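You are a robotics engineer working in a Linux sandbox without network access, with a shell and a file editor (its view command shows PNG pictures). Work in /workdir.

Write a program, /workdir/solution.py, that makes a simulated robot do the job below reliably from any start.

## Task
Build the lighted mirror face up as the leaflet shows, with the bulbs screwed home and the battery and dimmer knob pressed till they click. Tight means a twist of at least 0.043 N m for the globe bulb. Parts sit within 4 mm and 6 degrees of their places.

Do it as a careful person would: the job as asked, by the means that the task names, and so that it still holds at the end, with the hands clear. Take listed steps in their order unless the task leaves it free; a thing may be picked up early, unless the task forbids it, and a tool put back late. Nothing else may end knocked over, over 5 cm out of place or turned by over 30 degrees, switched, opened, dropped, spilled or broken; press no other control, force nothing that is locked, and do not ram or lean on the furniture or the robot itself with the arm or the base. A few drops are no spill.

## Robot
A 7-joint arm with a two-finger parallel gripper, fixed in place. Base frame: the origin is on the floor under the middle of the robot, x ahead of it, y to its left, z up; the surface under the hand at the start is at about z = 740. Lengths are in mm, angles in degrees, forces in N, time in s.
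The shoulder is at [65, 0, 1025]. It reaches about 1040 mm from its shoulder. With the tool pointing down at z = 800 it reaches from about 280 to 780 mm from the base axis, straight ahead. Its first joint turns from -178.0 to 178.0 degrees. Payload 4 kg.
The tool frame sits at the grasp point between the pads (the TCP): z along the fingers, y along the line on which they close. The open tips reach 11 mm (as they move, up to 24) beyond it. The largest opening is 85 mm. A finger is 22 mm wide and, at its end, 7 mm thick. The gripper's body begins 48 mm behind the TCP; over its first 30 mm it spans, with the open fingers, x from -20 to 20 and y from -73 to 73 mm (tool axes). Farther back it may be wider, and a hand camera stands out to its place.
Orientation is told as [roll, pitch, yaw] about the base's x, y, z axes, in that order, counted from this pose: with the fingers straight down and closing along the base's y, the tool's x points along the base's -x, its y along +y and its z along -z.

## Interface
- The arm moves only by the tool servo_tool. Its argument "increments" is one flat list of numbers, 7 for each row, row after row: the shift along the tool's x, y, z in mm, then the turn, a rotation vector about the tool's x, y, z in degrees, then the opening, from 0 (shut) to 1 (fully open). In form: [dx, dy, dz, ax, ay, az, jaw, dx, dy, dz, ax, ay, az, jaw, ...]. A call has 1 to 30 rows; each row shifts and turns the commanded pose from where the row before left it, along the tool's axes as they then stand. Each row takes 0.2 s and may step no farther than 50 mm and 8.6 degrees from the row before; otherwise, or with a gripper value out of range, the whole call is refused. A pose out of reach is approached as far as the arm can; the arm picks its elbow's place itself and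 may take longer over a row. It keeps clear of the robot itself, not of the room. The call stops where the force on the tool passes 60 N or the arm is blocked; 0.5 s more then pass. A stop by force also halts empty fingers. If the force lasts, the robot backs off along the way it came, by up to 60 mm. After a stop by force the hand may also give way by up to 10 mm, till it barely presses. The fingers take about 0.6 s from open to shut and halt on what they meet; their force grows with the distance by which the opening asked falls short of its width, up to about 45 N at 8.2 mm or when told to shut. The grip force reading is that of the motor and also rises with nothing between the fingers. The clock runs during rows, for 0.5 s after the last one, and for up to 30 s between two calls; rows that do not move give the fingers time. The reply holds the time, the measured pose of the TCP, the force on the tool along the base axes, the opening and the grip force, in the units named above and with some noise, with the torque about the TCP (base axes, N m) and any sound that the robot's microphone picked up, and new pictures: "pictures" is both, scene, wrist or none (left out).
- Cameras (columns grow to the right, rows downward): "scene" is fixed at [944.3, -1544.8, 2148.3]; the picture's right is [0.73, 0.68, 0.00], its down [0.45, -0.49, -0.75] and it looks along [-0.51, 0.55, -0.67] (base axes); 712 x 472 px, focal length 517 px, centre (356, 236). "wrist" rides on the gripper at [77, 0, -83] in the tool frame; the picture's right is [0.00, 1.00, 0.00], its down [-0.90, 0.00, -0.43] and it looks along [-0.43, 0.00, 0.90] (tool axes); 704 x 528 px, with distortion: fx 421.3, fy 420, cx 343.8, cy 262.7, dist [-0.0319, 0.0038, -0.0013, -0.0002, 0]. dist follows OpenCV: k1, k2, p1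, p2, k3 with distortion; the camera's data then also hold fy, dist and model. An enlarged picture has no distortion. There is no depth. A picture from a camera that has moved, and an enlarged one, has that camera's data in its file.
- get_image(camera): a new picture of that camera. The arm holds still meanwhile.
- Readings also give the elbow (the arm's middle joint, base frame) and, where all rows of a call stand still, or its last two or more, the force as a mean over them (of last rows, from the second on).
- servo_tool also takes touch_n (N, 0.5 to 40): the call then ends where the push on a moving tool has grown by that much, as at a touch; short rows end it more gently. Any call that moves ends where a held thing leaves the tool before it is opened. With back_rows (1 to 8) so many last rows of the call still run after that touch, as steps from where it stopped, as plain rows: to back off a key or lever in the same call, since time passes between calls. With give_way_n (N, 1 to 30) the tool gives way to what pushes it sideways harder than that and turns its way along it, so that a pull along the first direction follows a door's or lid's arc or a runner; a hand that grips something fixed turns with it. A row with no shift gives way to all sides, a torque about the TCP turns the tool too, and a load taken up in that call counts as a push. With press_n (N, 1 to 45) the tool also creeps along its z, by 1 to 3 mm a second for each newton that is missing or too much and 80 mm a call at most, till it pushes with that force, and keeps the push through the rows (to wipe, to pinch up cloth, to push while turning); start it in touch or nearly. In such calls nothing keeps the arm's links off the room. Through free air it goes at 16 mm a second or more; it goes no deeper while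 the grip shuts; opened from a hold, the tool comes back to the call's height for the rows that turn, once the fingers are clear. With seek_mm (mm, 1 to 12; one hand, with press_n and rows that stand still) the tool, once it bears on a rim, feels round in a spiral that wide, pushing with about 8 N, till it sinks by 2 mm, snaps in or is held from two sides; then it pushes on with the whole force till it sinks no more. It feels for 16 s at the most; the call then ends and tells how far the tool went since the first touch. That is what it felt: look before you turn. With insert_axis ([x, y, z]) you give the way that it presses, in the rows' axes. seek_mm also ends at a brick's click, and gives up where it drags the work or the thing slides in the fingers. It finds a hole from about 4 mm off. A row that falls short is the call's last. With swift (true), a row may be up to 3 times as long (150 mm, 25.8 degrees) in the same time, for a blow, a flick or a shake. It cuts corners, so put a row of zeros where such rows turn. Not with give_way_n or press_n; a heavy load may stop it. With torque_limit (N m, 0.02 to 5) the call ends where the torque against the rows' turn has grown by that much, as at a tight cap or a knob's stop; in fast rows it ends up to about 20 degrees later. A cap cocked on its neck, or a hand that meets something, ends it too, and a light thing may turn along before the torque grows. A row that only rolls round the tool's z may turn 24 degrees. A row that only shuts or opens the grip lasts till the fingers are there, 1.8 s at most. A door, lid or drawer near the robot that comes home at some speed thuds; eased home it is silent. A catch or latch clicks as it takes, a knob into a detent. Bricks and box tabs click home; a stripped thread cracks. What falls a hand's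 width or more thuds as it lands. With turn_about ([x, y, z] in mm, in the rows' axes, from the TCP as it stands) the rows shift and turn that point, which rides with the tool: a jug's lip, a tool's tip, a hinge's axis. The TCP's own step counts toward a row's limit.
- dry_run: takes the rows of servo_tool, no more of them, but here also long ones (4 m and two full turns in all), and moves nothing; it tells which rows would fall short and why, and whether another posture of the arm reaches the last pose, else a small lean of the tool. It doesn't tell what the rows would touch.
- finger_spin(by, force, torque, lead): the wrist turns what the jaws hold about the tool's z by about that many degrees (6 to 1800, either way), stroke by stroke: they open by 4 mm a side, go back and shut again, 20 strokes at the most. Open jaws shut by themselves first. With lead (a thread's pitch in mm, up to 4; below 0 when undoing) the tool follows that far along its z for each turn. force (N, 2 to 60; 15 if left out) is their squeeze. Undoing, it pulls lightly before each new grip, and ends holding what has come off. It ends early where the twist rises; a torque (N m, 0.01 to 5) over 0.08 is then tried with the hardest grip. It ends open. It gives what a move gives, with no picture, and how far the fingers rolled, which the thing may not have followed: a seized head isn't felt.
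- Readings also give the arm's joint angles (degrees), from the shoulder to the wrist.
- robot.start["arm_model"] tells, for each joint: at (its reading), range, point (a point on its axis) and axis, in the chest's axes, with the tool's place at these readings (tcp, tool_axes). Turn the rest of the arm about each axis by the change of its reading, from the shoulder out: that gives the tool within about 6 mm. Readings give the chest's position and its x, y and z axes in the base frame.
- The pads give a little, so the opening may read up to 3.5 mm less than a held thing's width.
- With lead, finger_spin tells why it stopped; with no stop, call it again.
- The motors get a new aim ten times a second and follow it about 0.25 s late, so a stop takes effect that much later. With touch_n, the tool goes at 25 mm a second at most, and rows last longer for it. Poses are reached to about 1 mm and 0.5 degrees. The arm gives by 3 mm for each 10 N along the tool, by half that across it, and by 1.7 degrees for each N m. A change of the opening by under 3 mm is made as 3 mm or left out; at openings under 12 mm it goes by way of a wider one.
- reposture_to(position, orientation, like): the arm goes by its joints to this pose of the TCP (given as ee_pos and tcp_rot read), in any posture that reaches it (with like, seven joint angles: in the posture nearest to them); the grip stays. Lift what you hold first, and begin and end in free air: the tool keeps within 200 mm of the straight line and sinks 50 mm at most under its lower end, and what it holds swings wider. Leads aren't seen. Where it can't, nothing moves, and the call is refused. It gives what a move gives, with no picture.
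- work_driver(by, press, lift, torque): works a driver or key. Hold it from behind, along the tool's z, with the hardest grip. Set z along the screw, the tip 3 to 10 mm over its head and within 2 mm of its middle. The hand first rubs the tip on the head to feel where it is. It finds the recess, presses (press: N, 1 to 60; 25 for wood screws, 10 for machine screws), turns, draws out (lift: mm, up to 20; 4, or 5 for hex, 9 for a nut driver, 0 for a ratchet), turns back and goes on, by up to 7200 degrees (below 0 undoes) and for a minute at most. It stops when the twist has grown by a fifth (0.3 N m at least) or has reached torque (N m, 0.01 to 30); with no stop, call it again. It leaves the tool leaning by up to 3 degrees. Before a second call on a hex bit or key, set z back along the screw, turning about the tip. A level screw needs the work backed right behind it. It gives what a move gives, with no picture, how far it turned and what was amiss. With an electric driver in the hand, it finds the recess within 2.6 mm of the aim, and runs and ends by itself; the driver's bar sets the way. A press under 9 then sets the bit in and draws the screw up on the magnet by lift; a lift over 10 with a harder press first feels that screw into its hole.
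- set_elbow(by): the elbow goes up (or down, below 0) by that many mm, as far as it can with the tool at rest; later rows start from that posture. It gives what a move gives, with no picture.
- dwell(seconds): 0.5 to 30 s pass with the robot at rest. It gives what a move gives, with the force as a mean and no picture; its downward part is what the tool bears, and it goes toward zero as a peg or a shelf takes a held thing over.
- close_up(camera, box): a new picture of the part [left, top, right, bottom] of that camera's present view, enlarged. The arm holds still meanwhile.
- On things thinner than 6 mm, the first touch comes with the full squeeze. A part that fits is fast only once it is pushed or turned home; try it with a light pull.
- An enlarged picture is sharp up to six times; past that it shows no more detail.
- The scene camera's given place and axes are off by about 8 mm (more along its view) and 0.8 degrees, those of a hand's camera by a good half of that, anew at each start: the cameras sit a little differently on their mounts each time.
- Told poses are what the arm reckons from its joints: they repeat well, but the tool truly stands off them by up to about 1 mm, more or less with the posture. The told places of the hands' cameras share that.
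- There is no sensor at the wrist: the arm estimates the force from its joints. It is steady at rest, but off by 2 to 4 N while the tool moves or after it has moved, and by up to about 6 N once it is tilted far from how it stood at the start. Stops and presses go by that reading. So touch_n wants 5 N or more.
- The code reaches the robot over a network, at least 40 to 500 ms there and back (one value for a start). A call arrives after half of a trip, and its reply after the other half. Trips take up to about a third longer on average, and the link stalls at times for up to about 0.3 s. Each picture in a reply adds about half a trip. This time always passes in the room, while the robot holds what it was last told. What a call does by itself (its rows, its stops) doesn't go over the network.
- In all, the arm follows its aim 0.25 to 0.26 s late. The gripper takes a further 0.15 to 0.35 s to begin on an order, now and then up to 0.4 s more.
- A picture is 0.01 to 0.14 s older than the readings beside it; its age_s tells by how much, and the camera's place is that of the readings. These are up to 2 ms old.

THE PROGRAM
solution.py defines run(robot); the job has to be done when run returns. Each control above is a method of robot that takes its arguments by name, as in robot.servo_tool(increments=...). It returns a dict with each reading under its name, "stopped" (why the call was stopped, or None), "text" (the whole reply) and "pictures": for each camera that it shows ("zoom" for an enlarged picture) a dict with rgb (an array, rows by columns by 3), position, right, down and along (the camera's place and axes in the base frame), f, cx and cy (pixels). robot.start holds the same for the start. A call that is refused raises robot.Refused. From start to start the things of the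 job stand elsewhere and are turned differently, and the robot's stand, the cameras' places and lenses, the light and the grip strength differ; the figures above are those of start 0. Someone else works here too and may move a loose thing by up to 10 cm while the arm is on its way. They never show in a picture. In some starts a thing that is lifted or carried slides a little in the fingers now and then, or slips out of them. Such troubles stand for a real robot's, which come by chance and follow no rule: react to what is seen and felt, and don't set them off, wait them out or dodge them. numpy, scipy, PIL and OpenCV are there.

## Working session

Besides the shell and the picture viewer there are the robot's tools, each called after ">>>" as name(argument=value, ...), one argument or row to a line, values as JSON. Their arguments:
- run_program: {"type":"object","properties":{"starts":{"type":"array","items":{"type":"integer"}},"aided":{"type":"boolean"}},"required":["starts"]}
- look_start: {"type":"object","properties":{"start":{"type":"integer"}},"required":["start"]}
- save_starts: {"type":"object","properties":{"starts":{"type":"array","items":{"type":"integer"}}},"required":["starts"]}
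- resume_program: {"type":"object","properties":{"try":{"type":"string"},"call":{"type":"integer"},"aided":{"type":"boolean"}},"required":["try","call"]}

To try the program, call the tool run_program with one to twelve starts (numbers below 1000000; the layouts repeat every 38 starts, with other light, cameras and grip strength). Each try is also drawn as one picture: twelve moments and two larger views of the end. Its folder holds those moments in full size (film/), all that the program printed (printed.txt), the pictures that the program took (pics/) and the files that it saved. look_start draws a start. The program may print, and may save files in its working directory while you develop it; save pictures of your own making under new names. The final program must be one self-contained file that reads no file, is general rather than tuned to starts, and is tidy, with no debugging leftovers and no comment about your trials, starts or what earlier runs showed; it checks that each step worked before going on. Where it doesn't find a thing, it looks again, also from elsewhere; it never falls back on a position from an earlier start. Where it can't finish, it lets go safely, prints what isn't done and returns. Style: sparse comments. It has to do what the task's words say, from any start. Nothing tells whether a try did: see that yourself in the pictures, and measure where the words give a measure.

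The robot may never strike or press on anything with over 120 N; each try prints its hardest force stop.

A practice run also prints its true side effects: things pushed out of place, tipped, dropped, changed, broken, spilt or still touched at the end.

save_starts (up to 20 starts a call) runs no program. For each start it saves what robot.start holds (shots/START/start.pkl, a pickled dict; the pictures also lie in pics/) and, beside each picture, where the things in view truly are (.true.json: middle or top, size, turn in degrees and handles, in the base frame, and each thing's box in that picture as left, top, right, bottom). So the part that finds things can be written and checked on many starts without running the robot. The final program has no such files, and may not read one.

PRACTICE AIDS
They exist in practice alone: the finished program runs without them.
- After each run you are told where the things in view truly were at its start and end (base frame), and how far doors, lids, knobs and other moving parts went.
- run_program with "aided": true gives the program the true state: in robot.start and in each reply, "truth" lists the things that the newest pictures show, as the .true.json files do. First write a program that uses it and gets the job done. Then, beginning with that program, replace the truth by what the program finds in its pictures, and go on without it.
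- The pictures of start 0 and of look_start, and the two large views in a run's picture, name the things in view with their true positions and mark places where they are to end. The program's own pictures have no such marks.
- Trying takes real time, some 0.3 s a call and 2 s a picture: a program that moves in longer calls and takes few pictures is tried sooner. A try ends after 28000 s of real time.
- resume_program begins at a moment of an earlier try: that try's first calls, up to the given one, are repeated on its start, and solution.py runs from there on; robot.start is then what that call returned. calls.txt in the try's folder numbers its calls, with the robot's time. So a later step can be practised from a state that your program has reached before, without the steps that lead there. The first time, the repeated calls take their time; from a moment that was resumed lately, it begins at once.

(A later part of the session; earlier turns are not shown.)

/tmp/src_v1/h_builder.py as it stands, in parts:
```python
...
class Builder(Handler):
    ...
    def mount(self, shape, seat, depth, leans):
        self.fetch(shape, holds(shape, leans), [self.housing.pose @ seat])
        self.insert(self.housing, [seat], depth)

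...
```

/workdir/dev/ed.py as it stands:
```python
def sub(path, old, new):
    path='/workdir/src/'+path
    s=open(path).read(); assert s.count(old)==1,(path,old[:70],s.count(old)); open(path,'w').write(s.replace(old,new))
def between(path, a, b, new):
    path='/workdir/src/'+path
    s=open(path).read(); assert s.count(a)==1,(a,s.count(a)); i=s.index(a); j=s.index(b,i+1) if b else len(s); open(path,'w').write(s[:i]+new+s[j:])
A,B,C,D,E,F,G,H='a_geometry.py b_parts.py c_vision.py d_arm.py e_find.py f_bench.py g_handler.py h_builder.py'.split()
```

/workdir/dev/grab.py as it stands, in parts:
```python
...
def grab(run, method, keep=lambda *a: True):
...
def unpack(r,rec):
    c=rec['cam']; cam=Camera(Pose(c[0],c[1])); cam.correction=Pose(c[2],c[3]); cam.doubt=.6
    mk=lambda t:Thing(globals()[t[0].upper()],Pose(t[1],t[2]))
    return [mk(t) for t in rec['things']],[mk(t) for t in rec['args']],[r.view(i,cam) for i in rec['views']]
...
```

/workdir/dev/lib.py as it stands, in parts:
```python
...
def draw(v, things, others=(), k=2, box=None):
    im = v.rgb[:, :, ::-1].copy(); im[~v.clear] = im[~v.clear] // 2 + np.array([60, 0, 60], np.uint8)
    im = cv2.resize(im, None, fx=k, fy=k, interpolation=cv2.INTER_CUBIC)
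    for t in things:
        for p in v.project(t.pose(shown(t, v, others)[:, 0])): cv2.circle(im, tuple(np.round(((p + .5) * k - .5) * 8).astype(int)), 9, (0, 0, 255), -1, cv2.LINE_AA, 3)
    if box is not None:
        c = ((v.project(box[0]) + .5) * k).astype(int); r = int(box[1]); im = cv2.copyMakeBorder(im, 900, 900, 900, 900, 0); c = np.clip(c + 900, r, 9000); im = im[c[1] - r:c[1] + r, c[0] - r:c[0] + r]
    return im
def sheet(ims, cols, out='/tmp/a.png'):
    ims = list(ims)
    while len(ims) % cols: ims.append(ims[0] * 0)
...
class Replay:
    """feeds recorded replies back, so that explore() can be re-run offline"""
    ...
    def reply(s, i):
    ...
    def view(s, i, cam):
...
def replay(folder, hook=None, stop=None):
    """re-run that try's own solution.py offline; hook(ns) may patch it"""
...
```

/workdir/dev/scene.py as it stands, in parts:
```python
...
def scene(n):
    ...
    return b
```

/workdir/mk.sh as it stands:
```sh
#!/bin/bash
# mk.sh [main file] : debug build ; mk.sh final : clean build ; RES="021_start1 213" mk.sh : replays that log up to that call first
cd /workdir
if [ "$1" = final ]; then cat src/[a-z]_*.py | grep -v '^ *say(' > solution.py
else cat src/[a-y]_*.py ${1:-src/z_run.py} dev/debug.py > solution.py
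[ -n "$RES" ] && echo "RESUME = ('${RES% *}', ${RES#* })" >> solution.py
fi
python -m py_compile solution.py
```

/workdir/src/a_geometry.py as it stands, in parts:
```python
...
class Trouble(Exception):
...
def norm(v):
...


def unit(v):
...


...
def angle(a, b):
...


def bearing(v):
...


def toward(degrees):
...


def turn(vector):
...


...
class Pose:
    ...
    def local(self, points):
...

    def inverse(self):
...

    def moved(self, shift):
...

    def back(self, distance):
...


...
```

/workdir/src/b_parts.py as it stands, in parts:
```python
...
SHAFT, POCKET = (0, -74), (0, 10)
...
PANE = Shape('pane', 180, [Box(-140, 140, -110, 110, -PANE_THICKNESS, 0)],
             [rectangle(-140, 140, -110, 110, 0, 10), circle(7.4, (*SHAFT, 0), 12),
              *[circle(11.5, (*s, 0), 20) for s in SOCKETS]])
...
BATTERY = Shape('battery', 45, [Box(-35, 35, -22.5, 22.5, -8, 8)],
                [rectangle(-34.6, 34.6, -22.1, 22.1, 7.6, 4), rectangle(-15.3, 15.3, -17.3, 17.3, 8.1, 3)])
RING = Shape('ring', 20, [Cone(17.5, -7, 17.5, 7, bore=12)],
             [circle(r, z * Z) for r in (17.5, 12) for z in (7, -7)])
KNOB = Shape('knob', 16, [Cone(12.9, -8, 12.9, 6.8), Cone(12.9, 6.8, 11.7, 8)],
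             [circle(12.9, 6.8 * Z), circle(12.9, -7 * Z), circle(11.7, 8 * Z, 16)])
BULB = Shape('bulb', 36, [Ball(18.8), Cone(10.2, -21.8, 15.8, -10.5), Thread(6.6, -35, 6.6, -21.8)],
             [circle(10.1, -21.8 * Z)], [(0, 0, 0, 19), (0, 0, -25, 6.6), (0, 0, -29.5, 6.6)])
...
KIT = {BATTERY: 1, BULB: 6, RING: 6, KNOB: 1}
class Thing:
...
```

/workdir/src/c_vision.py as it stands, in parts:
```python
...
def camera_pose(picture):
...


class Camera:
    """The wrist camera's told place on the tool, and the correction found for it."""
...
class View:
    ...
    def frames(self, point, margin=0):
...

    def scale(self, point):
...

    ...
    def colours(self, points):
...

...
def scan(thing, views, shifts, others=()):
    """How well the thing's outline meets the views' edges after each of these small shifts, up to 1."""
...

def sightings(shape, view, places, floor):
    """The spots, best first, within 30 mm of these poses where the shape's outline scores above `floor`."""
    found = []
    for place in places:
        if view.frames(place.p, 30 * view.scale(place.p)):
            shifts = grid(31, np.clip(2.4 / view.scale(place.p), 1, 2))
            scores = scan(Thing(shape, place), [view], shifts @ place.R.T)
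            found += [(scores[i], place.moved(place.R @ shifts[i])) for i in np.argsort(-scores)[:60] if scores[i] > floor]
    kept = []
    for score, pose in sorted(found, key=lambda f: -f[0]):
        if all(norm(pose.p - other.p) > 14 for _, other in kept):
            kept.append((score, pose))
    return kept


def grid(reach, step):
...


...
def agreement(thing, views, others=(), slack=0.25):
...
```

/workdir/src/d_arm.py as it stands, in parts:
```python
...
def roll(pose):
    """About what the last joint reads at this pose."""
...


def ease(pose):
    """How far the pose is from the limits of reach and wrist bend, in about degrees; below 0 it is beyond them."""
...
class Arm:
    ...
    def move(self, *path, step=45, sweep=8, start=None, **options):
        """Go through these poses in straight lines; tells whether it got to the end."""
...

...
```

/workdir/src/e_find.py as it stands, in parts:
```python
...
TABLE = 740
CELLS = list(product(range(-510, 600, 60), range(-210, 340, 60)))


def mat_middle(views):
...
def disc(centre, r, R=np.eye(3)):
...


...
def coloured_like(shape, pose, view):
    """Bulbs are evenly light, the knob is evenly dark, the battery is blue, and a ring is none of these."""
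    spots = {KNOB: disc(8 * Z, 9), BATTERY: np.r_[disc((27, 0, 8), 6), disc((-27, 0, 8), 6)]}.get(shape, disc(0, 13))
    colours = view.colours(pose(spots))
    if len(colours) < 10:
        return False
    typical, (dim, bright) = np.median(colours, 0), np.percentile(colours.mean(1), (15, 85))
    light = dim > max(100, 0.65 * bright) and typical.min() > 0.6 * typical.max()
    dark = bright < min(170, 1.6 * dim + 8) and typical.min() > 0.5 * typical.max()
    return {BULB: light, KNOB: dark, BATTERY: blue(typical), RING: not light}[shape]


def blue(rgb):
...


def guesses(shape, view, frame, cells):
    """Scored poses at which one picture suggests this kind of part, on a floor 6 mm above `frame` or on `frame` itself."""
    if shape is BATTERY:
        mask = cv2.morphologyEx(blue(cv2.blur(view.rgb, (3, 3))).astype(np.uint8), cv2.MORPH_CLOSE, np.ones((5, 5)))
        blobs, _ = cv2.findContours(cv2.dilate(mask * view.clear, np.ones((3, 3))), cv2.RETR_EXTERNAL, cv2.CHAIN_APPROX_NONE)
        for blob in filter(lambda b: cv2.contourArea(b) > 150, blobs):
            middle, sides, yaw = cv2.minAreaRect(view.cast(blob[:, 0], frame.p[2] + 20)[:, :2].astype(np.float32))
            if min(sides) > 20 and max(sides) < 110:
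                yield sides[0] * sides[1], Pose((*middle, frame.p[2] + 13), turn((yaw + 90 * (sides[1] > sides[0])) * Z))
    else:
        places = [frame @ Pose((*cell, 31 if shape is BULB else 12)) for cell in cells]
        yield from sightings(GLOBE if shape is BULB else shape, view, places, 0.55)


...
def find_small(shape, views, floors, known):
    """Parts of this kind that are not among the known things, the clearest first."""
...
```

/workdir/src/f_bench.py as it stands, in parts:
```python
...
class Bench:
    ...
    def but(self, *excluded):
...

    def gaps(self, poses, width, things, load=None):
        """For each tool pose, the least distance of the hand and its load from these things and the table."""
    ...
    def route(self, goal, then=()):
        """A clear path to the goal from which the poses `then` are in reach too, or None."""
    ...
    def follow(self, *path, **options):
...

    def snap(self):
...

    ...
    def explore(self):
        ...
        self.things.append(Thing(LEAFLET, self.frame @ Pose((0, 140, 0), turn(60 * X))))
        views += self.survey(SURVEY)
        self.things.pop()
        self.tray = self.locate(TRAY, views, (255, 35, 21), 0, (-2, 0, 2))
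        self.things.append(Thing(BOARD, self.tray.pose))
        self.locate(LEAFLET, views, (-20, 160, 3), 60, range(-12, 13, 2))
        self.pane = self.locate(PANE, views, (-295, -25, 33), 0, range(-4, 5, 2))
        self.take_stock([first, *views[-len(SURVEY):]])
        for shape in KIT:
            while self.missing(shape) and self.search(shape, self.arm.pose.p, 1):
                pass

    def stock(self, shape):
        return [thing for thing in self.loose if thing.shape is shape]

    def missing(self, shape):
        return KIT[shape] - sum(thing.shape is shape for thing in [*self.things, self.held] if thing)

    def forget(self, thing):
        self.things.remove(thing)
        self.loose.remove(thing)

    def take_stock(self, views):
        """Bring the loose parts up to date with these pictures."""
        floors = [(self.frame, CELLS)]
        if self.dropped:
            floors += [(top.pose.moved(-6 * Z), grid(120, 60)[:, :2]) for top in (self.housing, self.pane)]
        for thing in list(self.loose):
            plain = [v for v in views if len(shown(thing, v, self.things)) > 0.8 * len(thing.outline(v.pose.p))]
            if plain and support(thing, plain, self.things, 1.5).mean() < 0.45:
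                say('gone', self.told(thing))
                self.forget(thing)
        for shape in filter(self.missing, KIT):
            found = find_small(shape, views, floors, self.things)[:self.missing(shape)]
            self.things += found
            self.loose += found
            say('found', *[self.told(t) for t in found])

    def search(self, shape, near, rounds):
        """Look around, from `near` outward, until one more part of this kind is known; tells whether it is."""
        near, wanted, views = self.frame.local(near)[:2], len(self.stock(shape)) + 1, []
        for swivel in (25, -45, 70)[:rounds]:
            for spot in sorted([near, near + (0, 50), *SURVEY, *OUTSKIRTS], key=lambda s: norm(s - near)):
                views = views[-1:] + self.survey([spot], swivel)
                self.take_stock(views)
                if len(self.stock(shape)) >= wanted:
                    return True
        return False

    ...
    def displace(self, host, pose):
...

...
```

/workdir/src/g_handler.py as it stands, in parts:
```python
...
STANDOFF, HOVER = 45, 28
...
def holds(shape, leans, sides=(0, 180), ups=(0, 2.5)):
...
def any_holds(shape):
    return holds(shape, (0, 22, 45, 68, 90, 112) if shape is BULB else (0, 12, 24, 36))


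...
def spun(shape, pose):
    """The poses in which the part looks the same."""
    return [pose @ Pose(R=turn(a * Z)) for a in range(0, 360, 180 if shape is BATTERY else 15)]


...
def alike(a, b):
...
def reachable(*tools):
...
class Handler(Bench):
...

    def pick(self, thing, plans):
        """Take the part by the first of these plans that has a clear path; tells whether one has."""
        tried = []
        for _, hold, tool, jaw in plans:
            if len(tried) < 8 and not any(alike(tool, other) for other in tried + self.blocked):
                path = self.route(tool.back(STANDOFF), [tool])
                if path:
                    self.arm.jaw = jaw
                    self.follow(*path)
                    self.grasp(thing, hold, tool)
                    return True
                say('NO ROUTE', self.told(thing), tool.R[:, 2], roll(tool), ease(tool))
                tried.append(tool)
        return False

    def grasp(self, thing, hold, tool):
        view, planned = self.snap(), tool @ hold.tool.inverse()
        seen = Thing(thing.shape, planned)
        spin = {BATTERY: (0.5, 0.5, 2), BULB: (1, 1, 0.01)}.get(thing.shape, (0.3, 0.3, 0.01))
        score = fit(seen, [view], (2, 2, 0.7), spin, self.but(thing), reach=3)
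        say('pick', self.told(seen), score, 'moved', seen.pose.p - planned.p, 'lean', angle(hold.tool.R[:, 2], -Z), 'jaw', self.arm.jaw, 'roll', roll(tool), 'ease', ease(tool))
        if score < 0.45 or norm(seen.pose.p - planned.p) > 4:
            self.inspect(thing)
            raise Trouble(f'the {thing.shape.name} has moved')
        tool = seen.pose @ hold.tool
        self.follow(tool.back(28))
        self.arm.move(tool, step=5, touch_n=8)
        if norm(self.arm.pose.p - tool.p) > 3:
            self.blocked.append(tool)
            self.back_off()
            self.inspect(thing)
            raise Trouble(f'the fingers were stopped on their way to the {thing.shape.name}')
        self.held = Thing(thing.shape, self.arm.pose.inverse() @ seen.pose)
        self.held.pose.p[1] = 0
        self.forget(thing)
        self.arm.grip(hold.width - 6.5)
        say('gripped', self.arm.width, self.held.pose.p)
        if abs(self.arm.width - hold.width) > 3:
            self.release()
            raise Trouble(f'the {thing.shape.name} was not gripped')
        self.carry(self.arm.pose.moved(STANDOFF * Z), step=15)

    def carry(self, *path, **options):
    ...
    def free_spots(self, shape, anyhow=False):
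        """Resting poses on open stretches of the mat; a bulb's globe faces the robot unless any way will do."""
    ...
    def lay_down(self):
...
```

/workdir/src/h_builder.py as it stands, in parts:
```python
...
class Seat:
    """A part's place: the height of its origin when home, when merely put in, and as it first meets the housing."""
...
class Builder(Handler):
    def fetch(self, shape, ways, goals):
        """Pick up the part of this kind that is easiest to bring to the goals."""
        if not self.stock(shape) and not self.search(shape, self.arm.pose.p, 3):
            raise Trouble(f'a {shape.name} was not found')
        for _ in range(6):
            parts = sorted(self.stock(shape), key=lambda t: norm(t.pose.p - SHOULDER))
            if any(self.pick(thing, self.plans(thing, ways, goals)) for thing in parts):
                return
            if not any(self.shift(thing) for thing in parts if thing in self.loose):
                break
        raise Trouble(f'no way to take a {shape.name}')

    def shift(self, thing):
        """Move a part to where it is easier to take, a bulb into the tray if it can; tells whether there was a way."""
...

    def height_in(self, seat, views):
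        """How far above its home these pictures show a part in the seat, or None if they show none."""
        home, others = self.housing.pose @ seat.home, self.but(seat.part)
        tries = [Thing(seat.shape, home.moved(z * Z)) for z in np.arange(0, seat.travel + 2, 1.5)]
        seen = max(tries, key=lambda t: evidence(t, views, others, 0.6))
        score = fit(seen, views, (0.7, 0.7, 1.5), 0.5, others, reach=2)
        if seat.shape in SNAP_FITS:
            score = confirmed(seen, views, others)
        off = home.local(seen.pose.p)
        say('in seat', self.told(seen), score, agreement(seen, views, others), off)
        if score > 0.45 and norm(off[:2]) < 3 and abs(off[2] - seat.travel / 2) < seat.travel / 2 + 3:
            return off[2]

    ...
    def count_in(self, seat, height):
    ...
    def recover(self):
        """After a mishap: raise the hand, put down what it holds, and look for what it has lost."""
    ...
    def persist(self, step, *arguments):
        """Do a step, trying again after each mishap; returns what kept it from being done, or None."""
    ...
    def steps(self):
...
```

```bash
cd /workdir && cat > /tmp/t.py <<'E'
exec(open('/workdir/dev/ed.py').read())
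# A: way out
between(G,"    def pick(self, thing, plans):","        view, planned = self.snap()",'''    def way_out(self, thing, tool, width):
        """Shifts that raise the part, first drawing it from under the pane's edge if need be; None if it is caught."""
        load, others = Thing(thing.shape, tool.inverse() @ thing.pose), self.but(thing)

        def gap(a, b, things=others):
            return self.gaps([tool.moved(shift) for shift in np.linspace(a, b, 14)], width, things, load).min()

        overhead = gap(10 * Z, STANDOFF * Z, [self.pane])
        if overhead < 3:
            least = min(gap(4 * Z, 4 * Z), 2) - 1
            for distance, up, way in product((15, 30, 50, 80, 120), (4 * Z, 19 * Z), range(0, 360, 15)):
                out = up + distance * self.pane.pose.R @ toward(way)
                top = np.r_[out[:2], 70]
                if gap(out + 4 * Z, top) > 4 and min(gap(4 * Z, up), gap(up, out)) > least:
                    if reachable(tool.moved(out), tool.moved(top)):
                        return [up, out, top]
        return [STANDOFF * Z] if overhead > 0 else None

    def pick(self, thing, plans):
        """Take the part by the first of these plans that has a clear way in and out; tells whether one has."""
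        tried = []
        for _, hold, tool, jaw in plans:
            if len(tried) < 8 and not any(alike(tool, other) for other in tried + self.blocked):
                shifts = self.way_out(thing, tool, hold.width)
                path = shifts and self.route(tool.back(STANDOFF), [tool])
                if path:
                    self.arm.jaw = jaw
                    self.follow(*path)
                    self.grasp(thing, hold, tool)
                    say('way out', shifts) if len(shifts) > 1 else None
                    self.carry(*[self.arm.pose.moved(shift) for shift in shifts], step=15 if len(shifts) == 1 else 5)
                    return True
                tried.append(tool)
                say('NO ROUTE', self.told(thing), tool.R[:, 2], roll(tool), ease(tool), shifts)
        return False

    def grasp(self, thing, hold, tool):
''')
sub(G,"""            raise Trouble(f'the {thing.shape.name} was not gripped')
        self.carry(self.arm.pose.moved(STANDOFF * Z), step=15)
""","""            raise Trouble(f'the {thing.shape.name} was not gripped')
""")
# B: ring on its rim
sub(G,"""    return holds(shape, (0, 22, 45, 68, 90, 112) if shape is BULB else (0, 12, 24, 36))""",
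"""    return holds(shape, {BULB: (0, 22, 45, 68, 90, 112), RING: (0, 12, 24, 36, 48, 58)}.get(shape, (0, 12, 24, 36)))""")
sub(G,"""    return [pose @ Pose(R=turn(a * Z)) for a in range(0, 360, 180 if shape is BATTERY else 15)]""",
"""    flips, spins = (0, 180) if shape is RING else (0,), range(0, 360, 180 if shape is BATTERY else 15)
    return [pose @ Pose(R=turn(flip * X) @ turn(spin * Z)) for flip in flips for spin in spins]""")
sub(C,'''def sightings(shape, view, places, floor):
    """The spots, best first, within 30 mm of these poses where the shape's outline scores above `floor`."""
    found = []
    for place in places:
        if view.frames(place.p, 30 * view.scale(place.p)):
            shifts = grid(31, np.clip(2.4 / view.scale(place.p), 1, 2))
            scores = scan(Thing(shape, place), [view], shifts @ place.R.T)
            found += [(scores[i], place.moved(place.R @ shifts[i])) for i in np.argsort(-scores)[:60] if scores[i] > floor]
''','''def sightings(shape, view, places, floor, stance=Pose()):
    """The spots, best first, within 30 mm of these places where the shape's outline scores above `floor`."""
    found = []
    for place in places:
        if view.frames(place.p, 30 * view.scale(place.p)):
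            shifts, pose = grid(31, np.clip(2.4 / view.scale(place.p), 1, 2)) @ place.R.T, place @ stance
            scores = scan(Thing(shape, pose), [view], shifts)
            found += [(scores[i], pose.moved(shifts[i])) for i in np.argsort(-scores)[:60] if scores[i] > floor]
''')
sub(E,"def guesses(shape, view, frame, cells):","def guesses(shape, view, frame, cells, stance=Pose()):")
sub(E,"view, places, 0.55)","view, places, 0.55, stance)")
sub(E,"""CELLS = list(product(range(-510, 600, 60), range(-210, 340, 60)))
""","""CELLS = list(product(range(-510, 600, 60), range(-210, 340, 60)))
ON_RIM = [Pose(10.5 * Z, turn(yaw * Z) @ turn(90 * X)) for yaw in range(0, 180, 15)]
""")
between(F,"        for shape in filter(self.missing, KIT):","    def search(",'''        for shape in KIT:
            self.add_missing(shape, views, floors)
        if self.dropped:
            self.add_missing(RING, views, [(*floor, stance) for floor in floors for stance in ON_RIM])

    def add_missing(self, shape, views, floors):
        if self.missing(shape):
            found = find_small(shape, views, floors, self.things)[:self.missing(shape)]
            self.things += found
            self.loose += found
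            say('found', *[self.told(t) for t in found])

''')
E
sed -n '/def take_stock/,/def search/p' src/f_bench.py; python /tmp/t.py && sed -n '/def take_stock/,/def search/p' src/f_bench.py; grep -n "def sightings" -B3 -A12 src/c_vision.py | head -30
```

```text
    def take_stock(self, views):
        """Bring the loose parts up to date with these pictures."""
        floors = [(self.frame, CELLS)]
        if self.dropped:
            floors += [(top.pose.moved(-6 * Z), grid(120, 60)[:, :2]) for top in (self.housing, self.pane)]
        for thing in list(self.loose):
            plain = [v for v in views if len(shown(thing, v, self.things)) > 0.8 * len(thing.outline(v.pose.p))]
            if plain and support(thing, plain, self.things, 1.5).mean() < 0.45:
                say('gone', self.told(thing))
                self.forget(thing)
        for shape in filter(self.missing, KIT):
            found = find_small(shape, views, floors, self.things)[:self.missing(shape)]
            self.things += found
            self.loose += found
            say('found', *[self.told(t) for t in found])

    def search(self, shape, near, rounds):
    def take_stock(self, views):
        """Bring the loose parts up to date with these pictures."""
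        floors = [(self.frame, CELLS)]
        if self.dropped:
            floors += [(top.pose.moved(-6 * Z), grid(120, 60)[:, :2]) for top in (self.housing, self.pane)]
        for thing in list(self.loose):
            plain = [v for v in views if len(shown(thing, v, self.things)) > 0.8 * len(thing.outline(v.pose.p))]
            if plain and support(thing, plain, self.things, 1.5).mean() < 0.45:
                say('gone', self.told(thing))
                self.forget(thing)
        for shape in KIT:
            self.add_missing(shape, views, floors)
        if self.dropped:
            self.add_missing(RING, views, [(*floor, stance) for floor in floors for stance in ON_RIM])

    def add_missing(self, shape, views, floors):
        if self.missing(shape):
            found = find_small(shape, views, floors, self.things)[:self.missing(shape)]
            self.things += found
            self.loose += found
            say('found', *[self.told(t) for t in found])

    def search(self, shape, near, rounds):
129-    return total / np.maximum(seen, 0.7 * most)
130-
131-
132:def sightings(shape, view, places, floor, stance=Pose()):
133-    """The spots, best first, within 30 mm of these places where the shape's outline scores above `floor`."""
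134-    found = []
135-    for place in places:
136-        if view.frames(place.p, 30 * view.scale(place.p)):
137-            shifts, pose = grid(31, np.clip(2.4 / view.scale(place.p), 1, 2)) @ place.R.T, place @ stance
138-            scores = scan(Thing(shape, pose), [view], shifts)
139-            found += [(scores[i], pose.moved(shifts[i])) for i in np.argsort(-scores)[:60] if scores[i] > floor]
140-    kept = []
141-    for score, pose in sorted(found, key=lambda f: -f[0]):
142-        if all(norm(pose.p - other.p) > 14 for _, other in kept):
143-            kept.append((score, pose))
144-    return kept
```

```bash
cd /workdir && cat > /tmp/rim.py <<'E'
__name__='x'; exec(open('/workdir/dev/scene.py').read())
import json
# camera calibration of start 120 from the logged try
box={}
def hook(ns):
    def f(s,*a,**k): box['b']=s; raise SystemExit
    ns['Builder'].install=f
replay('039_start120',hook); b=box['b']; c=b.camera
pickle.dump(dict(things=[(t.shape.name,t.pose.p.copy(),t.pose.R.copy()) for t in b.things],cam=(c.mount.p,c.mount.R,c.correction.p,c.correction.R)),open('/workdir/data/scenes/120.pkl','wb'))
E
python /tmp/rim.py; cat > /tmp/rim2.py <<'E'
__name__='x'; exec(open('/workdir/dev/scene.py').read())
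import json
b=scene(120); b.camera.doubt=.6
def view(n,w):
    p=json.load(open(f'/workdir/runs/038_start120/pics/{n:03d}_wrist.json')); p['rgb']=cv2.imread(f'/workdir/runs/038_start120/pics/{n:03d}_wrist.png')[:,:,::-1].copy(); return View(p,b.camera,w)
vs=[view(171,45),view(173,45)]
r=min(b.stock(RING),key=lambda t:norm(t.pose.p[:2]-(421,289))); b.forget(r); b.dropped=True
t=time.time()
floors=[(b.frame,CELLS,s) for s in ON_RIM]
for v in vs:
    h=sorted([g for f in floors for g in guesses(RING,v,*f)],key=lambda g:-g[0])
    print(time.time()-t,len(h),[(round(float(s),2),np.round(p.p).astype(int).tolist()) for s,p in h[:8]])
f=find_small(RING,vs,floors,b.things); print(time.time()-t)
for th in f:
    print(th.pose.p,angle(th.pose.R[:,2],Z),agreement(th,vs,b.things),[np.median(v.colours(th.pose(disc(0,13))),0) for v in vs])
sheet([draw(v,f,b.things,k=1) for v in vs],2)
E
python /tmp/rim2.py
```

```text
2.110429286956787 1 [(0.57, [435, 307, 762])]
4.180454969406128 3 [(0.64, [436, 306, 762]), (0.58, [530, 218, 762]), (0.55, [304, 307, 763])]
   level ring [435.48 306.29 764.09] 89.98 58.55 -21.24 181
   level ring [306.12 293.26 763.77] 93.29 7.91 -18.73 91
9.373826026916504
[435.48 306.29 764.09] 89.98116697540917 0.6234838311023688 [array([132.,  86.,  22.]), array([132.,  85.,  21.])]
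```

```bash
cd /workdir && cat > /tmp/col.py <<'E'
__name__='x'; exec(open('/workdir/dev/grab.py').read())
ims=[]
for d in sorted(glob.glob('/workdir/runs/037_*'))+sorted(glob.glob('/workdir/runs/035_*')):
    r=Replay(os.path.basename(d)) if 'os' in globals() else Replay(d.split('/')[-1])
    class Rb: start=r.start
    cam=Camera(Arm(Rb).pose.inverse()@camera_pose(r.start['pictures']['wrist']))
    out=[];wood=[];mat=[]
    for i,c in enumerate(r.calls[:45]):
        if c[0]!='get_image': continue
        v=r.view(i,cam); T=c[2].get('truth') or []
        for t in T:
            if t['name'].endswith('ring') and v.frames(np.array(t['centre']),-20) and angle(v.pose.p-t['centre'],Z)>25:
                e=unit((v.pose.p-t['centre'])*(1,1,0))
                pts=np.array([t['centre']+17.5*toward(bearing(e)+a)+z*Z for a in range(-50,51,10) for z in (-3,-1,1)])
                col=v.colours(pts)
                if len(col)>20: out.append(np.median(col,0))
        H=[t for t in T if t['name'].endswith('housing')]
        if H:
            F=Pose((*H[0]['centre'][:2],740),turn(H[0]['yaw']*Z))
            col=v.colours(F([(u,-212,0) for u in range(-300,300,10) if v.frames(F((u,-212,0)),-5)] or np.zeros((0,3))))
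            if len(col)>10: wood.append(np.median(col,0))
    out=np.array(out);wood=np.array(wood)
    print(d[-12:],len(out),'ring b/r',np.percentile(out[:,2]/out[:,0],(10,50,75)),'g/r',np.percentile(out[:,1]/out[:,0],(10,50,75)),'wood b/r',np.percentile(wood[:,2]/wood[:,0],(10,50,90)))
E
python /tmp/col.py
```

```text
037_start102 20 ring b/r [0.67 0.99 1.13] g/r [0.88 1.17 1.23] wood b/r [0.5  0.54 0.58]
037_start105 15 ring b/r [0.44 0.91 1.13] g/r [0.96 1.14 1.24] wood b/r [0.53 0.56 0.57]
037_start106 18 ring b/r [0.3  0.48 0.53] g/r [0.86 0.93 1.06] wood b/r [0.49 0.51 0.53]
037_start107 11 ring b/r [0.23 0.31 0.35] g/r [0.78 0.9  0.94] wood b/r [0.43 0.45 0.47]
037_start108 11 ring b/r [0.39 0.58 1.02] g/r [0.78 1.02 1.14] wood b/r [0.47 0.48 0.49]
037_start110 16 ring b/r [0.33 0.47 0.98] g/r [0.79 1.07 1.17] wood b/r [0.49 0.51 0.53]
037_start112 14 ring b/r [0.26 0.31 0.47] g/r [0.73 0.87 0.95] wood b/r [0.48 0.52 0.6 ]
037_start113 13 ring b/r [0.34 0.4  0.7 ] g/r [0.85 0.91 1.01] wood b/r [0.45 0.47 0.48]
/037_start92 16 ring b/r [0.31 0.43 0.5 ] g/r [0.87 0.95 1.01] wood b/r [0.47 0.49 0.5 ]
/037_start93 21 ring b/r [0.35 0.51 0.78] g/r [0.89 1.04 1.18] wood b/r [0.53 0.54 0.56]
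/037_start95 13 ring b/r [0.3  0.39 0.44] g/r [0.88 0.96 1.03] wood b/r [0.5  0.53 0.54]
/037_start97 15 ring b/r [0.29 0.48 0.81] g/r [0.87 1.04 1.07] wood b/r [0.48 0.51 0.53]
/035_start77 17 ring b/r [0.45 1.15 1.19] g/r [1.07 1.23 1.26] wood b/r [0.51 0.53 0.54]
/035_start79 9 ring b/r [0.32 0.75 0.9 ] g/r [0.76 0.95 0.96] wood b/r [0.46 0.48 0.5 ]
/035_start80 11 ring b/r [0.31 0.36 0.64] g/r [0.85 0.92 1.03] wood b/r [0.5  0.53 0.55]
/035_start81 16 ring b/r [0.31 0.53 0.69] g/r [0.86 1.   1.08] wood b/r [0.46 0.48 0.51]
/035_start82 16 ring b/r [0.25 0.34 0.49] g/r [0.71 0.96 1.  ] wood b/r [0.47 0.48 0.51]
/035_start84 16 ring b/r [0.38 0.47 0.6 ] g/r [0.89 1.02 1.04] wood b/r [0.48 0.5  0.51]
/035_start85 19 ring b/r [0.25 0.44 0.49] g/r [0.7  0.91 1.01] wood b/r [0.49 0.52 0.53]
/035_start86 23 ring b/r [0.25 0.4  0.49] g/r [0.7  0.9  0.97] wood b/r [0.51 0.54 0.56]
/035_start87 12 ring b/r [0.4  0.65 0.91] g/r [0.95 1.13 1.19] wood b/r [0.57 0.6  0.6 ]
/035_start88 19 ring b/r [0.32 0.49 0.76] g/r [0.78 0.98 1.05] wood b/r [0.48 0.51 0.55]
/035_start89 18 ring b/r [0.25 0.31 0.43] g/r [0.85 0.93 0.97] wood b/r [0.47 0.48 0.52]
/035_start96 17 ring b/r [0.32 0.4  0.45] g/r [0.85 1.02 1.04] wood b/r [0.49 0.53 0.55]
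```

View /tmp/a.png

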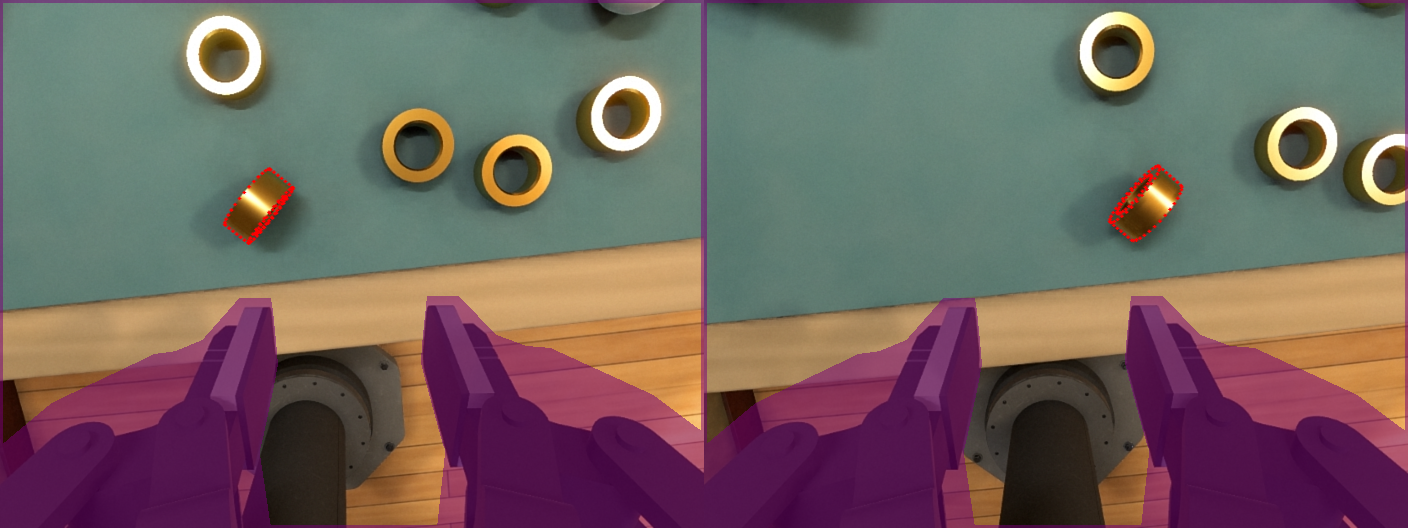

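```bash
cd /workdir && cat > /tmp/t.py <<'E'
exec(open('/workdir/dev/ed.py').read())
sub(E,'''    """Bulbs are evenly light, the knob is evenly dark, the battery is blue, and a ring is none of these."""''',
'''    """Bulbs are evenly light, the knob is evenly dark, the battery is blue, and a ring's rim is golden."""''')
sub(E,"""    return {BULB: light, KNOB: dark, BATTERY: blue(typical), RING: not light}[shape]
""","""    golden = np.mean(colours[:, 2] < 0.33 * colours[:, 0]) > 0.35
    return {BULB: light, KNOB: dark, BATTERY: blue(typical), RING: golden if abs(pose.R[2, 2]) < 0.5 else not light}[shape]
""")
sub(E,"view, places, 0.55, stance)","view, places, 0.48 if stance in ON_RIM else 0.55, stance)")
E
python /tmp/t.py; python /tmp/rim2.py
cat > /tmp/fp.py <<'E'
__name__='x'; exec(open('/workdir/dev/scene.py').read())
say=lambda *a:None
for run in sys.argv[1:]:
    R=grab(run,'take_stock'); R2=grab(run,'track'); r=Replay(run)
    recs=R[:2]+R2[3:60:14]
    for rec in recs:
        things,_,views=unpack(r,rec)
        if not views: continue
        for t in [t for t in rec['T'] if False]: pass
        H=things[0]; frame=Pose(H.pose.p-46*Z,H.pose.R); pane=[t for t in things if t.shape is PANE][0]
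        if not any(t.shape is RING for t in things): continue
        floors=[(frame,CELLS)]+[(top.pose.moved(-6*Z),grid(120,60)[:,:2]) for top in (H,pane)]
        t=time.time(); f=find_small(RING,views[:2],[(*fl,s) for fl in floors for s in ON_RIM],things)
        print(run,rec['i'],len(views),round(time.time()-t,1),[(np.round(frame.local(x.pose.p)).astype(int).tolist(),round(angle(x.pose.R[:,2],Z)),round(agreement(x,views[:2],things),2)) for x in f],flush=True)
E
(timeout 560 python /tmp/fp.py 037_start93 037_start107 > /tmp/fp1.txt 2>&1 &) ; timeout 500 python /tmp/fp.py 037_start97 037_start112; cat /tmp/fp1.txt
```

```text
2.300800323486328 4 [(0.57, [435, 307, 762]), (0.53, [585, 194, 762]), (0.52, [587, 194, 762]), (0.49, [586, 195, 762])]
4.520978212356567 8 [(0.64, [436, 306, 762]), (0.58, [530, 218, 762]), (0.55, [304, 307, 763]), (0.53, [529, 217, 762]), (0.53, [301, 306, 763]), (0.5, [508, 264, 762]), (0.5, [508, 264, 762]), (0.48, [530, 218, 762])]
   level ring [435.48 306.29 764.09] 89.98 58.55 -21.24 181
9.46818995475769
[435.48 306.29 764.09] 89.98116697540917 0.6234838311023688 [array([132.,  86.,  22.]), array([132.,  85.,  21.])]
The mirror is built.
The mirror is built.
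037_start97 172 2 14.7 []
037_start97 157 1 16.5 []
037_start97 335 1 18.0 []
037_start97 788 2 18.9 []
The mirror is built.
The mirror is built.
037_start93 230 1 8.6 []
037_start93 132 2 28.0 []
037_start93 300 1 13.9 []
```

```bash
cd /workdir && cat /tmp/fp1.txt | tail -3; pkill -f fp.py; cat > /tmp/sweep.py <<'E'
__name__='x'; exec(open('/workdir/dev/scene.py').read())
say=lambda *a:None
b=scene(int(sys.argv[1])); b.pane.pose=b.housing.pose.moved(3*Z); b.built=[b.pane]
for t in b.stock(BATTERY): b.forget(t)
seat=b.housing.pose@Pose((105,68,10))
spots=[(u,-95-17.6-d,13) for d in (0,8,18) for u in (-120,-40,40,117,135)]+[(125+17.6+d,v,13) for d in (0,4) for v in (-100,-60,-30,0,35,70)]+[(-125-17.6-d,v,13) for d in (0,12) for v in (-90,0,70)]+[(u,95+17.6+d,7+6*(112+d<115)) for d in (0,12) for u in (-80,80)]
spots+=[(u,v,56) for u,v in ((0,0),(75,34),(105,34),(105,-34),(77,-68),(0,-50),(25,-74),(120,-98))]
for s in spots:
    ring=Thing(RING,b.frame@Pose(s))
    if any(ring.gap(t)<0 for t in b.loose+[b.tray]): continue
    b.things.append(ring); b.loose.append(ring); t0=time.time(); res='NONE'
    for name,ways,goals in (('direct',holds(RING,(0,12,24)),[seat]),('shift',any_holds(RING),b.free_spots(RING))):
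        plans=b.plans(ring,ways,goals); tried=[]; out=None
        for _,hold,tool,jaw in plans:
            if len(tried)<8 and not any(alike(tool,o) for o in tried):
                out=b.way_out(ring,tool,hold.width)
                if out: break
                tried.append(tool)
        if out: res=f'{name} lean {angle(tool.R[:,2],-Z):.0f} tried {len(tried)} '+str([np.round(o@b.frame.R).astype(int).tolist() for o in out]); break
        res+=f' {name}:{len(plans)}'
    print(np.round(s).astype(int),res,round(time.time()-t0,1),flush=True); b.forget(ring)
E
(timeout 550 python /tmp/sweep.py 1 > /tmp/s1.txt 2>&1 &); timeout 550 python /tmp/sweep.py 120; sleep 20; echo; cat /tmp/s1.txt
```

```text
037_start93 230 1 8.6 []
037_start93 132 2 28.0 []
037_start93 300 1 13.9 []
[-120 -113   13] direct lean 24 tried 0 [[0, 0, 4], [-21, -21, 4], [-21, -21, 70]] 1.2
[ -40 -113   13] direct lean 24 tried 0 [[0, 0, 4], [-21, -21, 4], [-21, -21, 70]] 1.2
[  40 -113   13] direct lean 24 tried 0 [[0, 0, 4], [-21, -21, 4], [-21, -21, 70]] 1.2
[ 117 -113   13] direct lean 24 tried 0 [[0, 0, 4], [-21, -21, 4], [-21, -21, 70]] 1.2
[ 135 -113   13] direct lean 12 tried 0 [[0, 0, 4], [-15, -26, 4], [-15, -26, 70]] 1.2
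[-120 -121   13] direct lean 12 tried 0 [[0, 0, 4], [-11, -11, 4], [-11, -11, 70]] 1.0
[ -40 -121   13] direct lean 12 tried 0 [[0, 0, 4], [-11, -11, 4], [-11, -11, 70]] 1.0
[  40 -121   13] direct lean 12 tried 0 [[0, 0, 4], [-11, -11, 4], [-11, -11, 70]] 0.9
[ 117 -121   13] direct lean 12 tried 0 [[0, 0, 4], [-11, -11, 4], [-11, -11, 70]] 0.9
[ 135 -121   13] direct lean 0 tried 0 [[0, 0, 4], [-4, -14, 4], [-4, -15, 70]] 1.0
[-120 -131   13] direct lean 0 tried 0 [[0, 0, 45]] 0.9
[ -40 -131   13] direct lean 0 tried 0 [[0, 0, 45]] 0.9
[  40 -131   13] direct lean 0 tried 0 [[0, 0, 45]] 0.9
[ 117 -131   13] direct lean 0 tried 0 [[0, 0, 45]] 0.9
[ 135 -131   13] direct lean 0 tried 0 [[0, 0, 45]] 0.9
[ 143 -100   13] direct lean 12 tried 0 [[0, 0, 4], [8, -29, 4], [8, -29, 70]] 1.2
[143 -60  13] NONE direct:0 shift:0 2.3
[143 -30  13] NONE direct:0 shift:0 2.3
[143   0  13] NONE direct:2 shift:2 5.0
[143  35  13] NONE direct:0 shift:0 2.1
[143  70  13] NONE direct:2 shift:2 4.8
[ 147 -100   13] direct lean 24 tried 0 [[0, 0, 19], [15, 0, 19], [15, 0, 70]] 1.1
[147 -60  13] NONE direct:0 shift:0 2.4
[147 -30  13] NONE direct:0 shift:0 2.4
[147   0  13] NONE direct:0 shift:0 2.4
[147  35  13] NONE direct:0 shift:0 2.2
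[147  70  13] direct lean 24 tried 0 [[0, 0, 19], [15, 0, 19], [15, 0, 70]] 0.9
[-143  -90   13] direct lean 24 tried 0 [[0, 0, 4], [-21, 21, 4], [-21, 21, 70]] 1.1
[-143    0   13] NONE direct:0 shift:0 1.8
[-143   70   13] NONE direct:0 shift:0 1.0
[-155  -90   13] direct lean 12 tried 0 [[0, 0, 4], [-8, 13, 4], [-8, 13, 70]] 0.9
[-155    0   13] NONE direct:0 shift:0 1.7
[-155   70   13] NONE direct:0 shift:0 1.0
[-80 113  13] NONE direct:0 shift:0 0.9
[ 80 113  13] NONE direct:0 shift:0 1.0
[-80 125   7] NONE direct:0 shift:0 0.8
[ 80 125   7] NONE direct:0 shift:0 0.9
[ 0  0 56] direct lean 0 tried 0 [[0, 0, 45]] 0.9
[75 34 56] direct lean 0 tried 0 [[0, 0, 45]] 0.8
[105  34  56] direct lean 0 tried 0 [[0, 0, 45]] 0.8
[105 -34  56] direct lean 0 tried 0 [[0, 0, 45]] 0.9
[ 77 -68  56] direct lean 0 tried 0 [[0, 0, 45]] 0.9
[  0 -50  56] direct lean 0 tried 0 [[0, 0, 45]] 0.9
[ 25 -74  56] direct lean 0 tried 0 [[0, 0, 45]] 0.9
[120 -98  56] direct lean 0 tried 0 [[0, 0, 45]] 0.9

[-120 -113   13] direct lean 24 tried 0 [[0, 0, 4], [-21, -21, 4], [-21, -21, 70]] 1.2
[ -40 -113   13] direct lean 24 tried 0 [[0, 0, 4], [-21, -21, 4], [-21, -21, 70]] 1.2
[  40 -113   13] direct lean 24 tried 0 [[0, 0, 4], [-43, -25, 4], [-43, -25, 70]] 1.6
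[ 117 -113   13] NONE direct:0 shift:0 2.2
[ 135 -113   13] direct lean 12 tried 0 [[0, 0, 4], [-8, -29, 4], [-8, -29, 70]] 1.2
[-120 -121   13] direct lean 12 tried 0 [[0, 0, 4], [-11, -11, 4], [-11, -11, 70]] 1.0
[ -40 -121   13] direct lean 12 tried 0 [[0, 0, 4], [-11, -11, 4], [-11, -11, 70]] 1.0
[  40 -121   13] direct lean 12 tried 0 [[0, 0, 4], [-11, -11, 4], [-11, -11, 70]] 1.0
[ 117 -121   13] direct lean 12 tried 0 [[0, 0, 4], [-11, -11, 4], [-11, -11, 70]] 0.9
[ 135 -121   13] direct lean 0 tried 0 [[0, 0, 4], [-4, -14, 4], [-4, -15, 70]] 1.0
[-120 -131   13] direct lean 0 tried 0 [[0, 0, 45]] 0.9
[ -40 -131   13] direct lean 0 tried 0 [[0, 0, 45]] 0.9
[  40 -131   13] direct lean 0 tried 0 [[0, 0, 45]] 0.9
[ 117 -131   13] direct lean 0 tried 0 [[0, 0, 45]] 0.9
[ 135 -131   13] direct lean 0 tried 0 [[0, 0, 45]] 1.0
[ 143 -100   13] direct lean 12 tried 0 [[0, 0, 4], [8, -29, 4], [8, -29, 70]] 1.2
[143 -60  13] direct lean 24 tried 0 [[0, 0, 4], [21, -21, 4], [21, -21, 70]] 1.2
[143 -30  13] direct lean 24 tried 0 [[0, 0, 4], [21, -77, 4], [21, -77, 70]] 1.9
[143   0  13] direct lean 24 tried 0 [[0, 0, 4], [31, -116, 4], [31, -116, 70]] 2.2
[143  35  13] direct lean 24 tried 0 [[0, 0, 4], [0, 120, 4], [0, 120, 70]] 2.1
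[143  70  13] direct lean 24 tried 0 [[0, 0, 4], [0, 80, 4], [0, 80, 70]] 1.8
[ 147 -100   13] direct lean 0 tried 0 [[0, 0, 4], [8, -29, 4], [8, -29, 70]] 1.3
[147 -60  13] direct lean 24 tried 0 [[0, 0, 19], [15, 0, 19], [15, 0, 70]] 1.0
[147 -30  13] direct lean 24 tried 0 [[0, 0, 19], [15, 0, 19], [15, 0, 70]] 1.0
[147   0  13] direct lean 24 tried 0 [[0, 0, 19], [15, 0, 19], [15, 0, 70]] 1.1
[147  35  13] direct lean 24 tried 0 [[0, 0, 19], [15, 0, 19], [15, 0, 70]] 1.0
[147  70  13] direct lean 24 tried 0 [[0, 0, 19], [15, 0, 19], [15, 0, 70]] 1.0
[-143  -90   13] direct lean 24 tried 0 [[0, 0, 4], [-21, 21, 4], [-21, 21, 70]] 1.2
[-143    0   13] direct lean 24 tried 0 [[0, 0, 4], [-21, 21, 4], [-21, 21, 70]] 1.2
[-143   70   13] NONE direct:0 shift:0 1.9
[-155  -90   13] direct lean 12 tried 0 [[0, 0, 4], [-7, 13, 4], [-7, 13, 70]] 1.0
[-155    0   13] direct lean 12 tried 0 [[0, 0, 4], [-7, 13, 4], [-7, 13, 70]] 1.0
[-155   70   13] direct lean 12 tried 0 [[0, 0, 4], [-7, 13, 4], [-7, 13, 70]] 0.9
[-80 113  13] NONE direct:0 shift:0 1.9
[ 80 113  13] NONE direct:0 shift:0 2.0
[-80 125   7] NONE direct:0 shift:0 1.8
[ 80 125   7] NONE direct:0 shift:0 2.0
[ 0  0 56] direct lean 0 tried 0 [[0, 0, 45]] 1.0
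[75 34 56] direct lean 0 tried 0 [[0, 0, 45]] 1.0
[105  34  56] direct lean 0 tried 0 [[0, 0, 45]] 1.1
[105 -34  56] direct lean 0 tried 0 [[0, 0, 45]] 1.0
[ 77 -68  56] direct lean 0 tried 0 [[0, 0, 45]] 1.0
[  0 -50  56] direct lean 0 tried 0 [[0, 0, 45]] 1.0
[ 25 -74  56] direct lean 0 tried 0 [[0, 0, 45]] 1.0
[120 -98  56] direct lean 0 tried 0 [[0, 0, 45]] 1.0
```

```bash
cd /workdir && cat > /tmp/t.py <<'E'
exec(open('/workdir/dev/ed.py').read())
sub(H,"""            if not any(self.shift(thing) for thing in parts if thing in self.loose):
                break
""","""            if not any(move(thing) for move in (self.shift, self.make_room) for thing in parts if thing in self.loose):
                break
""")
sub(H,"    def height_in(self, seat, views):",'''    def make_room(self, thing):
        """Lay aside a loose part that hems this one in; tells whether there was a way."""
        for other in sorted((t for t in self.loose if t is not thing and thing.gap(t) < 45), key=thing.gap):
            say('make room', self.told(thing), self.told(other))
            if self.pick(other, self.plans(other, any_holds(other.shape), self.free_spots(other.shape))):
                return self.lay_down()

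    def height_in(self, seat, views):''')
E
python /tmp/t.py
cat > dev/resmain.py <<'E'

def restore(robot, n):
    d=pickle.load(open(f'/workdir/data/scenes/{n}.pkl','rb')); th=[Thing(globals()[t[0].upper()],Pose(t[1],t[2])) for t in d['things']]
    b=Builder.__new__(Builder); b.things=th; b.housing=th[0]; b.table=th[0].pose.p[2]-46; b.tray=th[1]; b.frame=Pose(th[0].pose.p-46*Z,th[0].pose.R)
    b.loose=[t for t in th if t.shape in KIT]; b.pane=[t for t in th if t.shape is PANE][0]; b.built=[]; b.held=None; b.dropped=False; b.blocked=[]; b.failed_grips=set()
    c=d['cam']; b.camera=Camera(Pose(c[0],c[1])); b.camera.correction=Pose(c[2],c[3]); b.camera.doubt=.6
    b.robot,b.arm=robot,Arm(robot)
    b.forget(b.stock(BATTERY)[0]); b.count_in(Seat(BATTERY, POCKET, -10, 2, 8, (0, 12)),0)
    b.pane.pose=b.housing.pose.moved(3*Z); b.built.append(b.pane)
    return b
def run(robot):
    b=restore(robot,120)
    b.forget(min(b.stock(RING),key=lambda t:norm(t.pose.p[:2]-(421,289))))
    if b.arm.reply['clock']<170:
        b.arm.jaw=28.5; b.held=Thing(RING,Pose((0,0,20))); b.recover()
        for name,*step in list(b.steps())[3:4]:
            say('=====',name); print(name,b.persist(*step))
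    else:
        b.displace(b.housing,Pose((470,644,786),turn(-71*Z)))
        b.dropped=True; b.arm.jaw=85; print(b.search(RING,np.array([430,300,750.]),1))
        ring=b.loose[-1]; print(b.told(ring)); print(b.told(b.shift(ring)))
E
./mk.sh dev/resmain.py
```

```text
(no output)
```

>>> resume_program(
  try="runs/038_start120",
  call=106,
  aided=true,
)

```text
start 120: the program ran to its end; ended at 197 s after 23 calls; force stops 0; side effects: none; picture: runs/043_start120/film.png
truly, at the start (base frame, mm): mirror housing middle [400.0, 542.0, 777.0], turned -45.0 degrees; mirror pane middle [174.0, 733.0, 771.0], turned -45.0 degrees; trim ring middle [482.0, 361.0, 753.0], turned -45.0 degrees; trim ring middle [599.0, 286.0, 753.0], turned 162.0 degrees; trim ring middle [584.0, 194.0, 753.0], turned 156.0 degrees; trim ring middle [421.0, 289.0, 753.0], turned 103.0 degrees; trim ring middle [508.0, 263.0, 753.0], turned -42.0 degrees; trim ring middle [530.0, 217.0, 753.0], turned -45.0 degrees; battery pack middle [342.0, 395.0, 754.0], turned 118.0 degrees; globe bulb middle [531.0, 411.0, 775.0], turned -45.0 degrees; globe bulb middle [581.0, 361.0, 775.0], turned -45.0 degrees; globe bulb middle [716.0, 322.0, 763.0], turned -60.0 degrees; globe bulb middle [736.0, 422.0, 756.0], turned 43.0 degrees; globe bulb middle [630.0, 411.0, 775.0], turned -45.0 degrees; globe bulb middle [637.0, 232.0, 762.0], turned -13.0 degrees; black dimmer knob middle [176.0, 486.0, 748.0], turned 149.0 degrees
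truly, at the end (base frame, mm): mirror housing middle [400.0, 542.0, 777.0], turned -45.0 degrees; mirror pane middle [400.0, 543.0, 787.0], turned -45.0 degrees; trim ring middle [482.0, 361.0, 753.0], turned -45.0 degrees; trim ring middle [584.0, 194.0, 753.0], turned 156.0 degrees; trim ring middle [400.0, 377.0, 753.0], turned 78.0 degrees; trim ring middle [508.0, 263.0, 753.0], turned -42.0 degrees; trim ring middle [374.0, 665.0, 796.0], turned 30.0 degrees; globe bulb middle [531.0, 411.0, 775.0], turned -45.0 degrees; globe bulb middle [581.0, 361.0, 775.0], turned -45.0 degrees; globe bulb middle [716.0, 322.0, 763.0], turned -60.0 degrees; globe bulb middle [736.0, 422.0, 756.0], turned 43.0 degrees; globe bulb middle [630.0, 411.0, 775.0], turned -45.0 degrees; globe bulb middle [637.0, 232.0, 762.0], turned -13.0 degrees; project board middle [376.0, 517.0, 755.0], turned -45.0 degrees; mirror leaflet middle [553.0, 753.0, 873.0], turned -45.0 degrees
ring 1 None
```

>>> resume_program(
  try="runs/038_start120",
  call=148,
  aided=true,
)

```text
start 120: the program ran to its end; ended at 247 s after 27 calls; force stops 0; side effects: none; picture: runs/044_start120/film.png
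truly, at the start (base frame, mm): mirror housing middle [400.0, 542.0, 777.0], turned -45.0 degrees; mirror pane middle [174.0, 733.0, 771.0], turned -45.0 degrees; trim ring middle [482.0, 361.0, 753.0], turned -45.0 degrees; trim ring middle [599.0, 286.0, 753.0], turned 162.0 degrees; trim ring middle [584.0, 194.0, 753.0], turned 156.0 degrees; trim ring middle [421.0, 289.0, 753.0], turned 103.0 degrees; trim ring middle [508.0, 263.0, 753.0], turned -42.0 degrees; trim ring middle [530.0, 217.0, 753.0], turned -45.0 degrees; battery pack middle [342.0, 395.0, 754.0], turned 118.0 degrees; globe bulb middle [531.0, 411.0, 775.0], turned -45.0 degrees; globe bulb middle [581.0, 361.0, 775.0], turned -45.0 degrees; globe bulb middle [716.0, 322.0, 763.0], turned -60.0 degrees; globe bulb middle [736.0, 422.0, 756.0], turned 43.0 degrees; globe bulb middle [630.0, 411.0, 775.0], turned -45.0 degrees; globe bulb middle [637.0, 232.0, 762.0], turned -13.0 degrees; black dimmer knob middle [176.0, 486.0, 748.0], turned 149.0 degrees
truly, at the end (base frame, mm): mirror housing middle [470.0, 644.0, 777.0], turned -71.0 degrees; mirror pane middle [471.0, 645.0, 787.0], turned -70.0 degrees; trim ring middle [482.0, 361.0, 753.0], turned -45.0 degrees; trim ring middle [599.0, 287.0, 753.0], turned 162.0 degrees; trim ring middle [584.0, 194.0, 753.0], turned 156.0 degrees; trim ring middle [435.0, 308.0, 753.0], turned -165.0 degrees; trim ring middle [508.0, 263.0, 753.0], turned -42.0 degrees; trim ring middle [530.0, 217.0, 753.0], turned -45.0 degrees; globe bulb middle [531.0, 411.0, 775.0], turned -45.0 degrees; globe bulb middle [581.0, 361.0, 775.0], turned -45.0 degrees; globe bulb middle [716.0, 323.0, 763.0], turned -60.0 degrees; globe bulb middle [736.0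, 422.0, 756.0], turned 43.0 degrees; globe bulb middle [630.0, 411.0, 775.0], turned -45.0 degrees; globe bulb middle [637.0, 232.0, 762.0], turned -13.0 degrees; project board middle [376.0, 517.0, 755.0], turned -45.0 degrees
True
ring@[  0 -84  13] t0/0 err[-1.6  1.  -0.3]
ring@[ 190 -140   13] t0/0 err[-0.6  1.1 -0.2]
```

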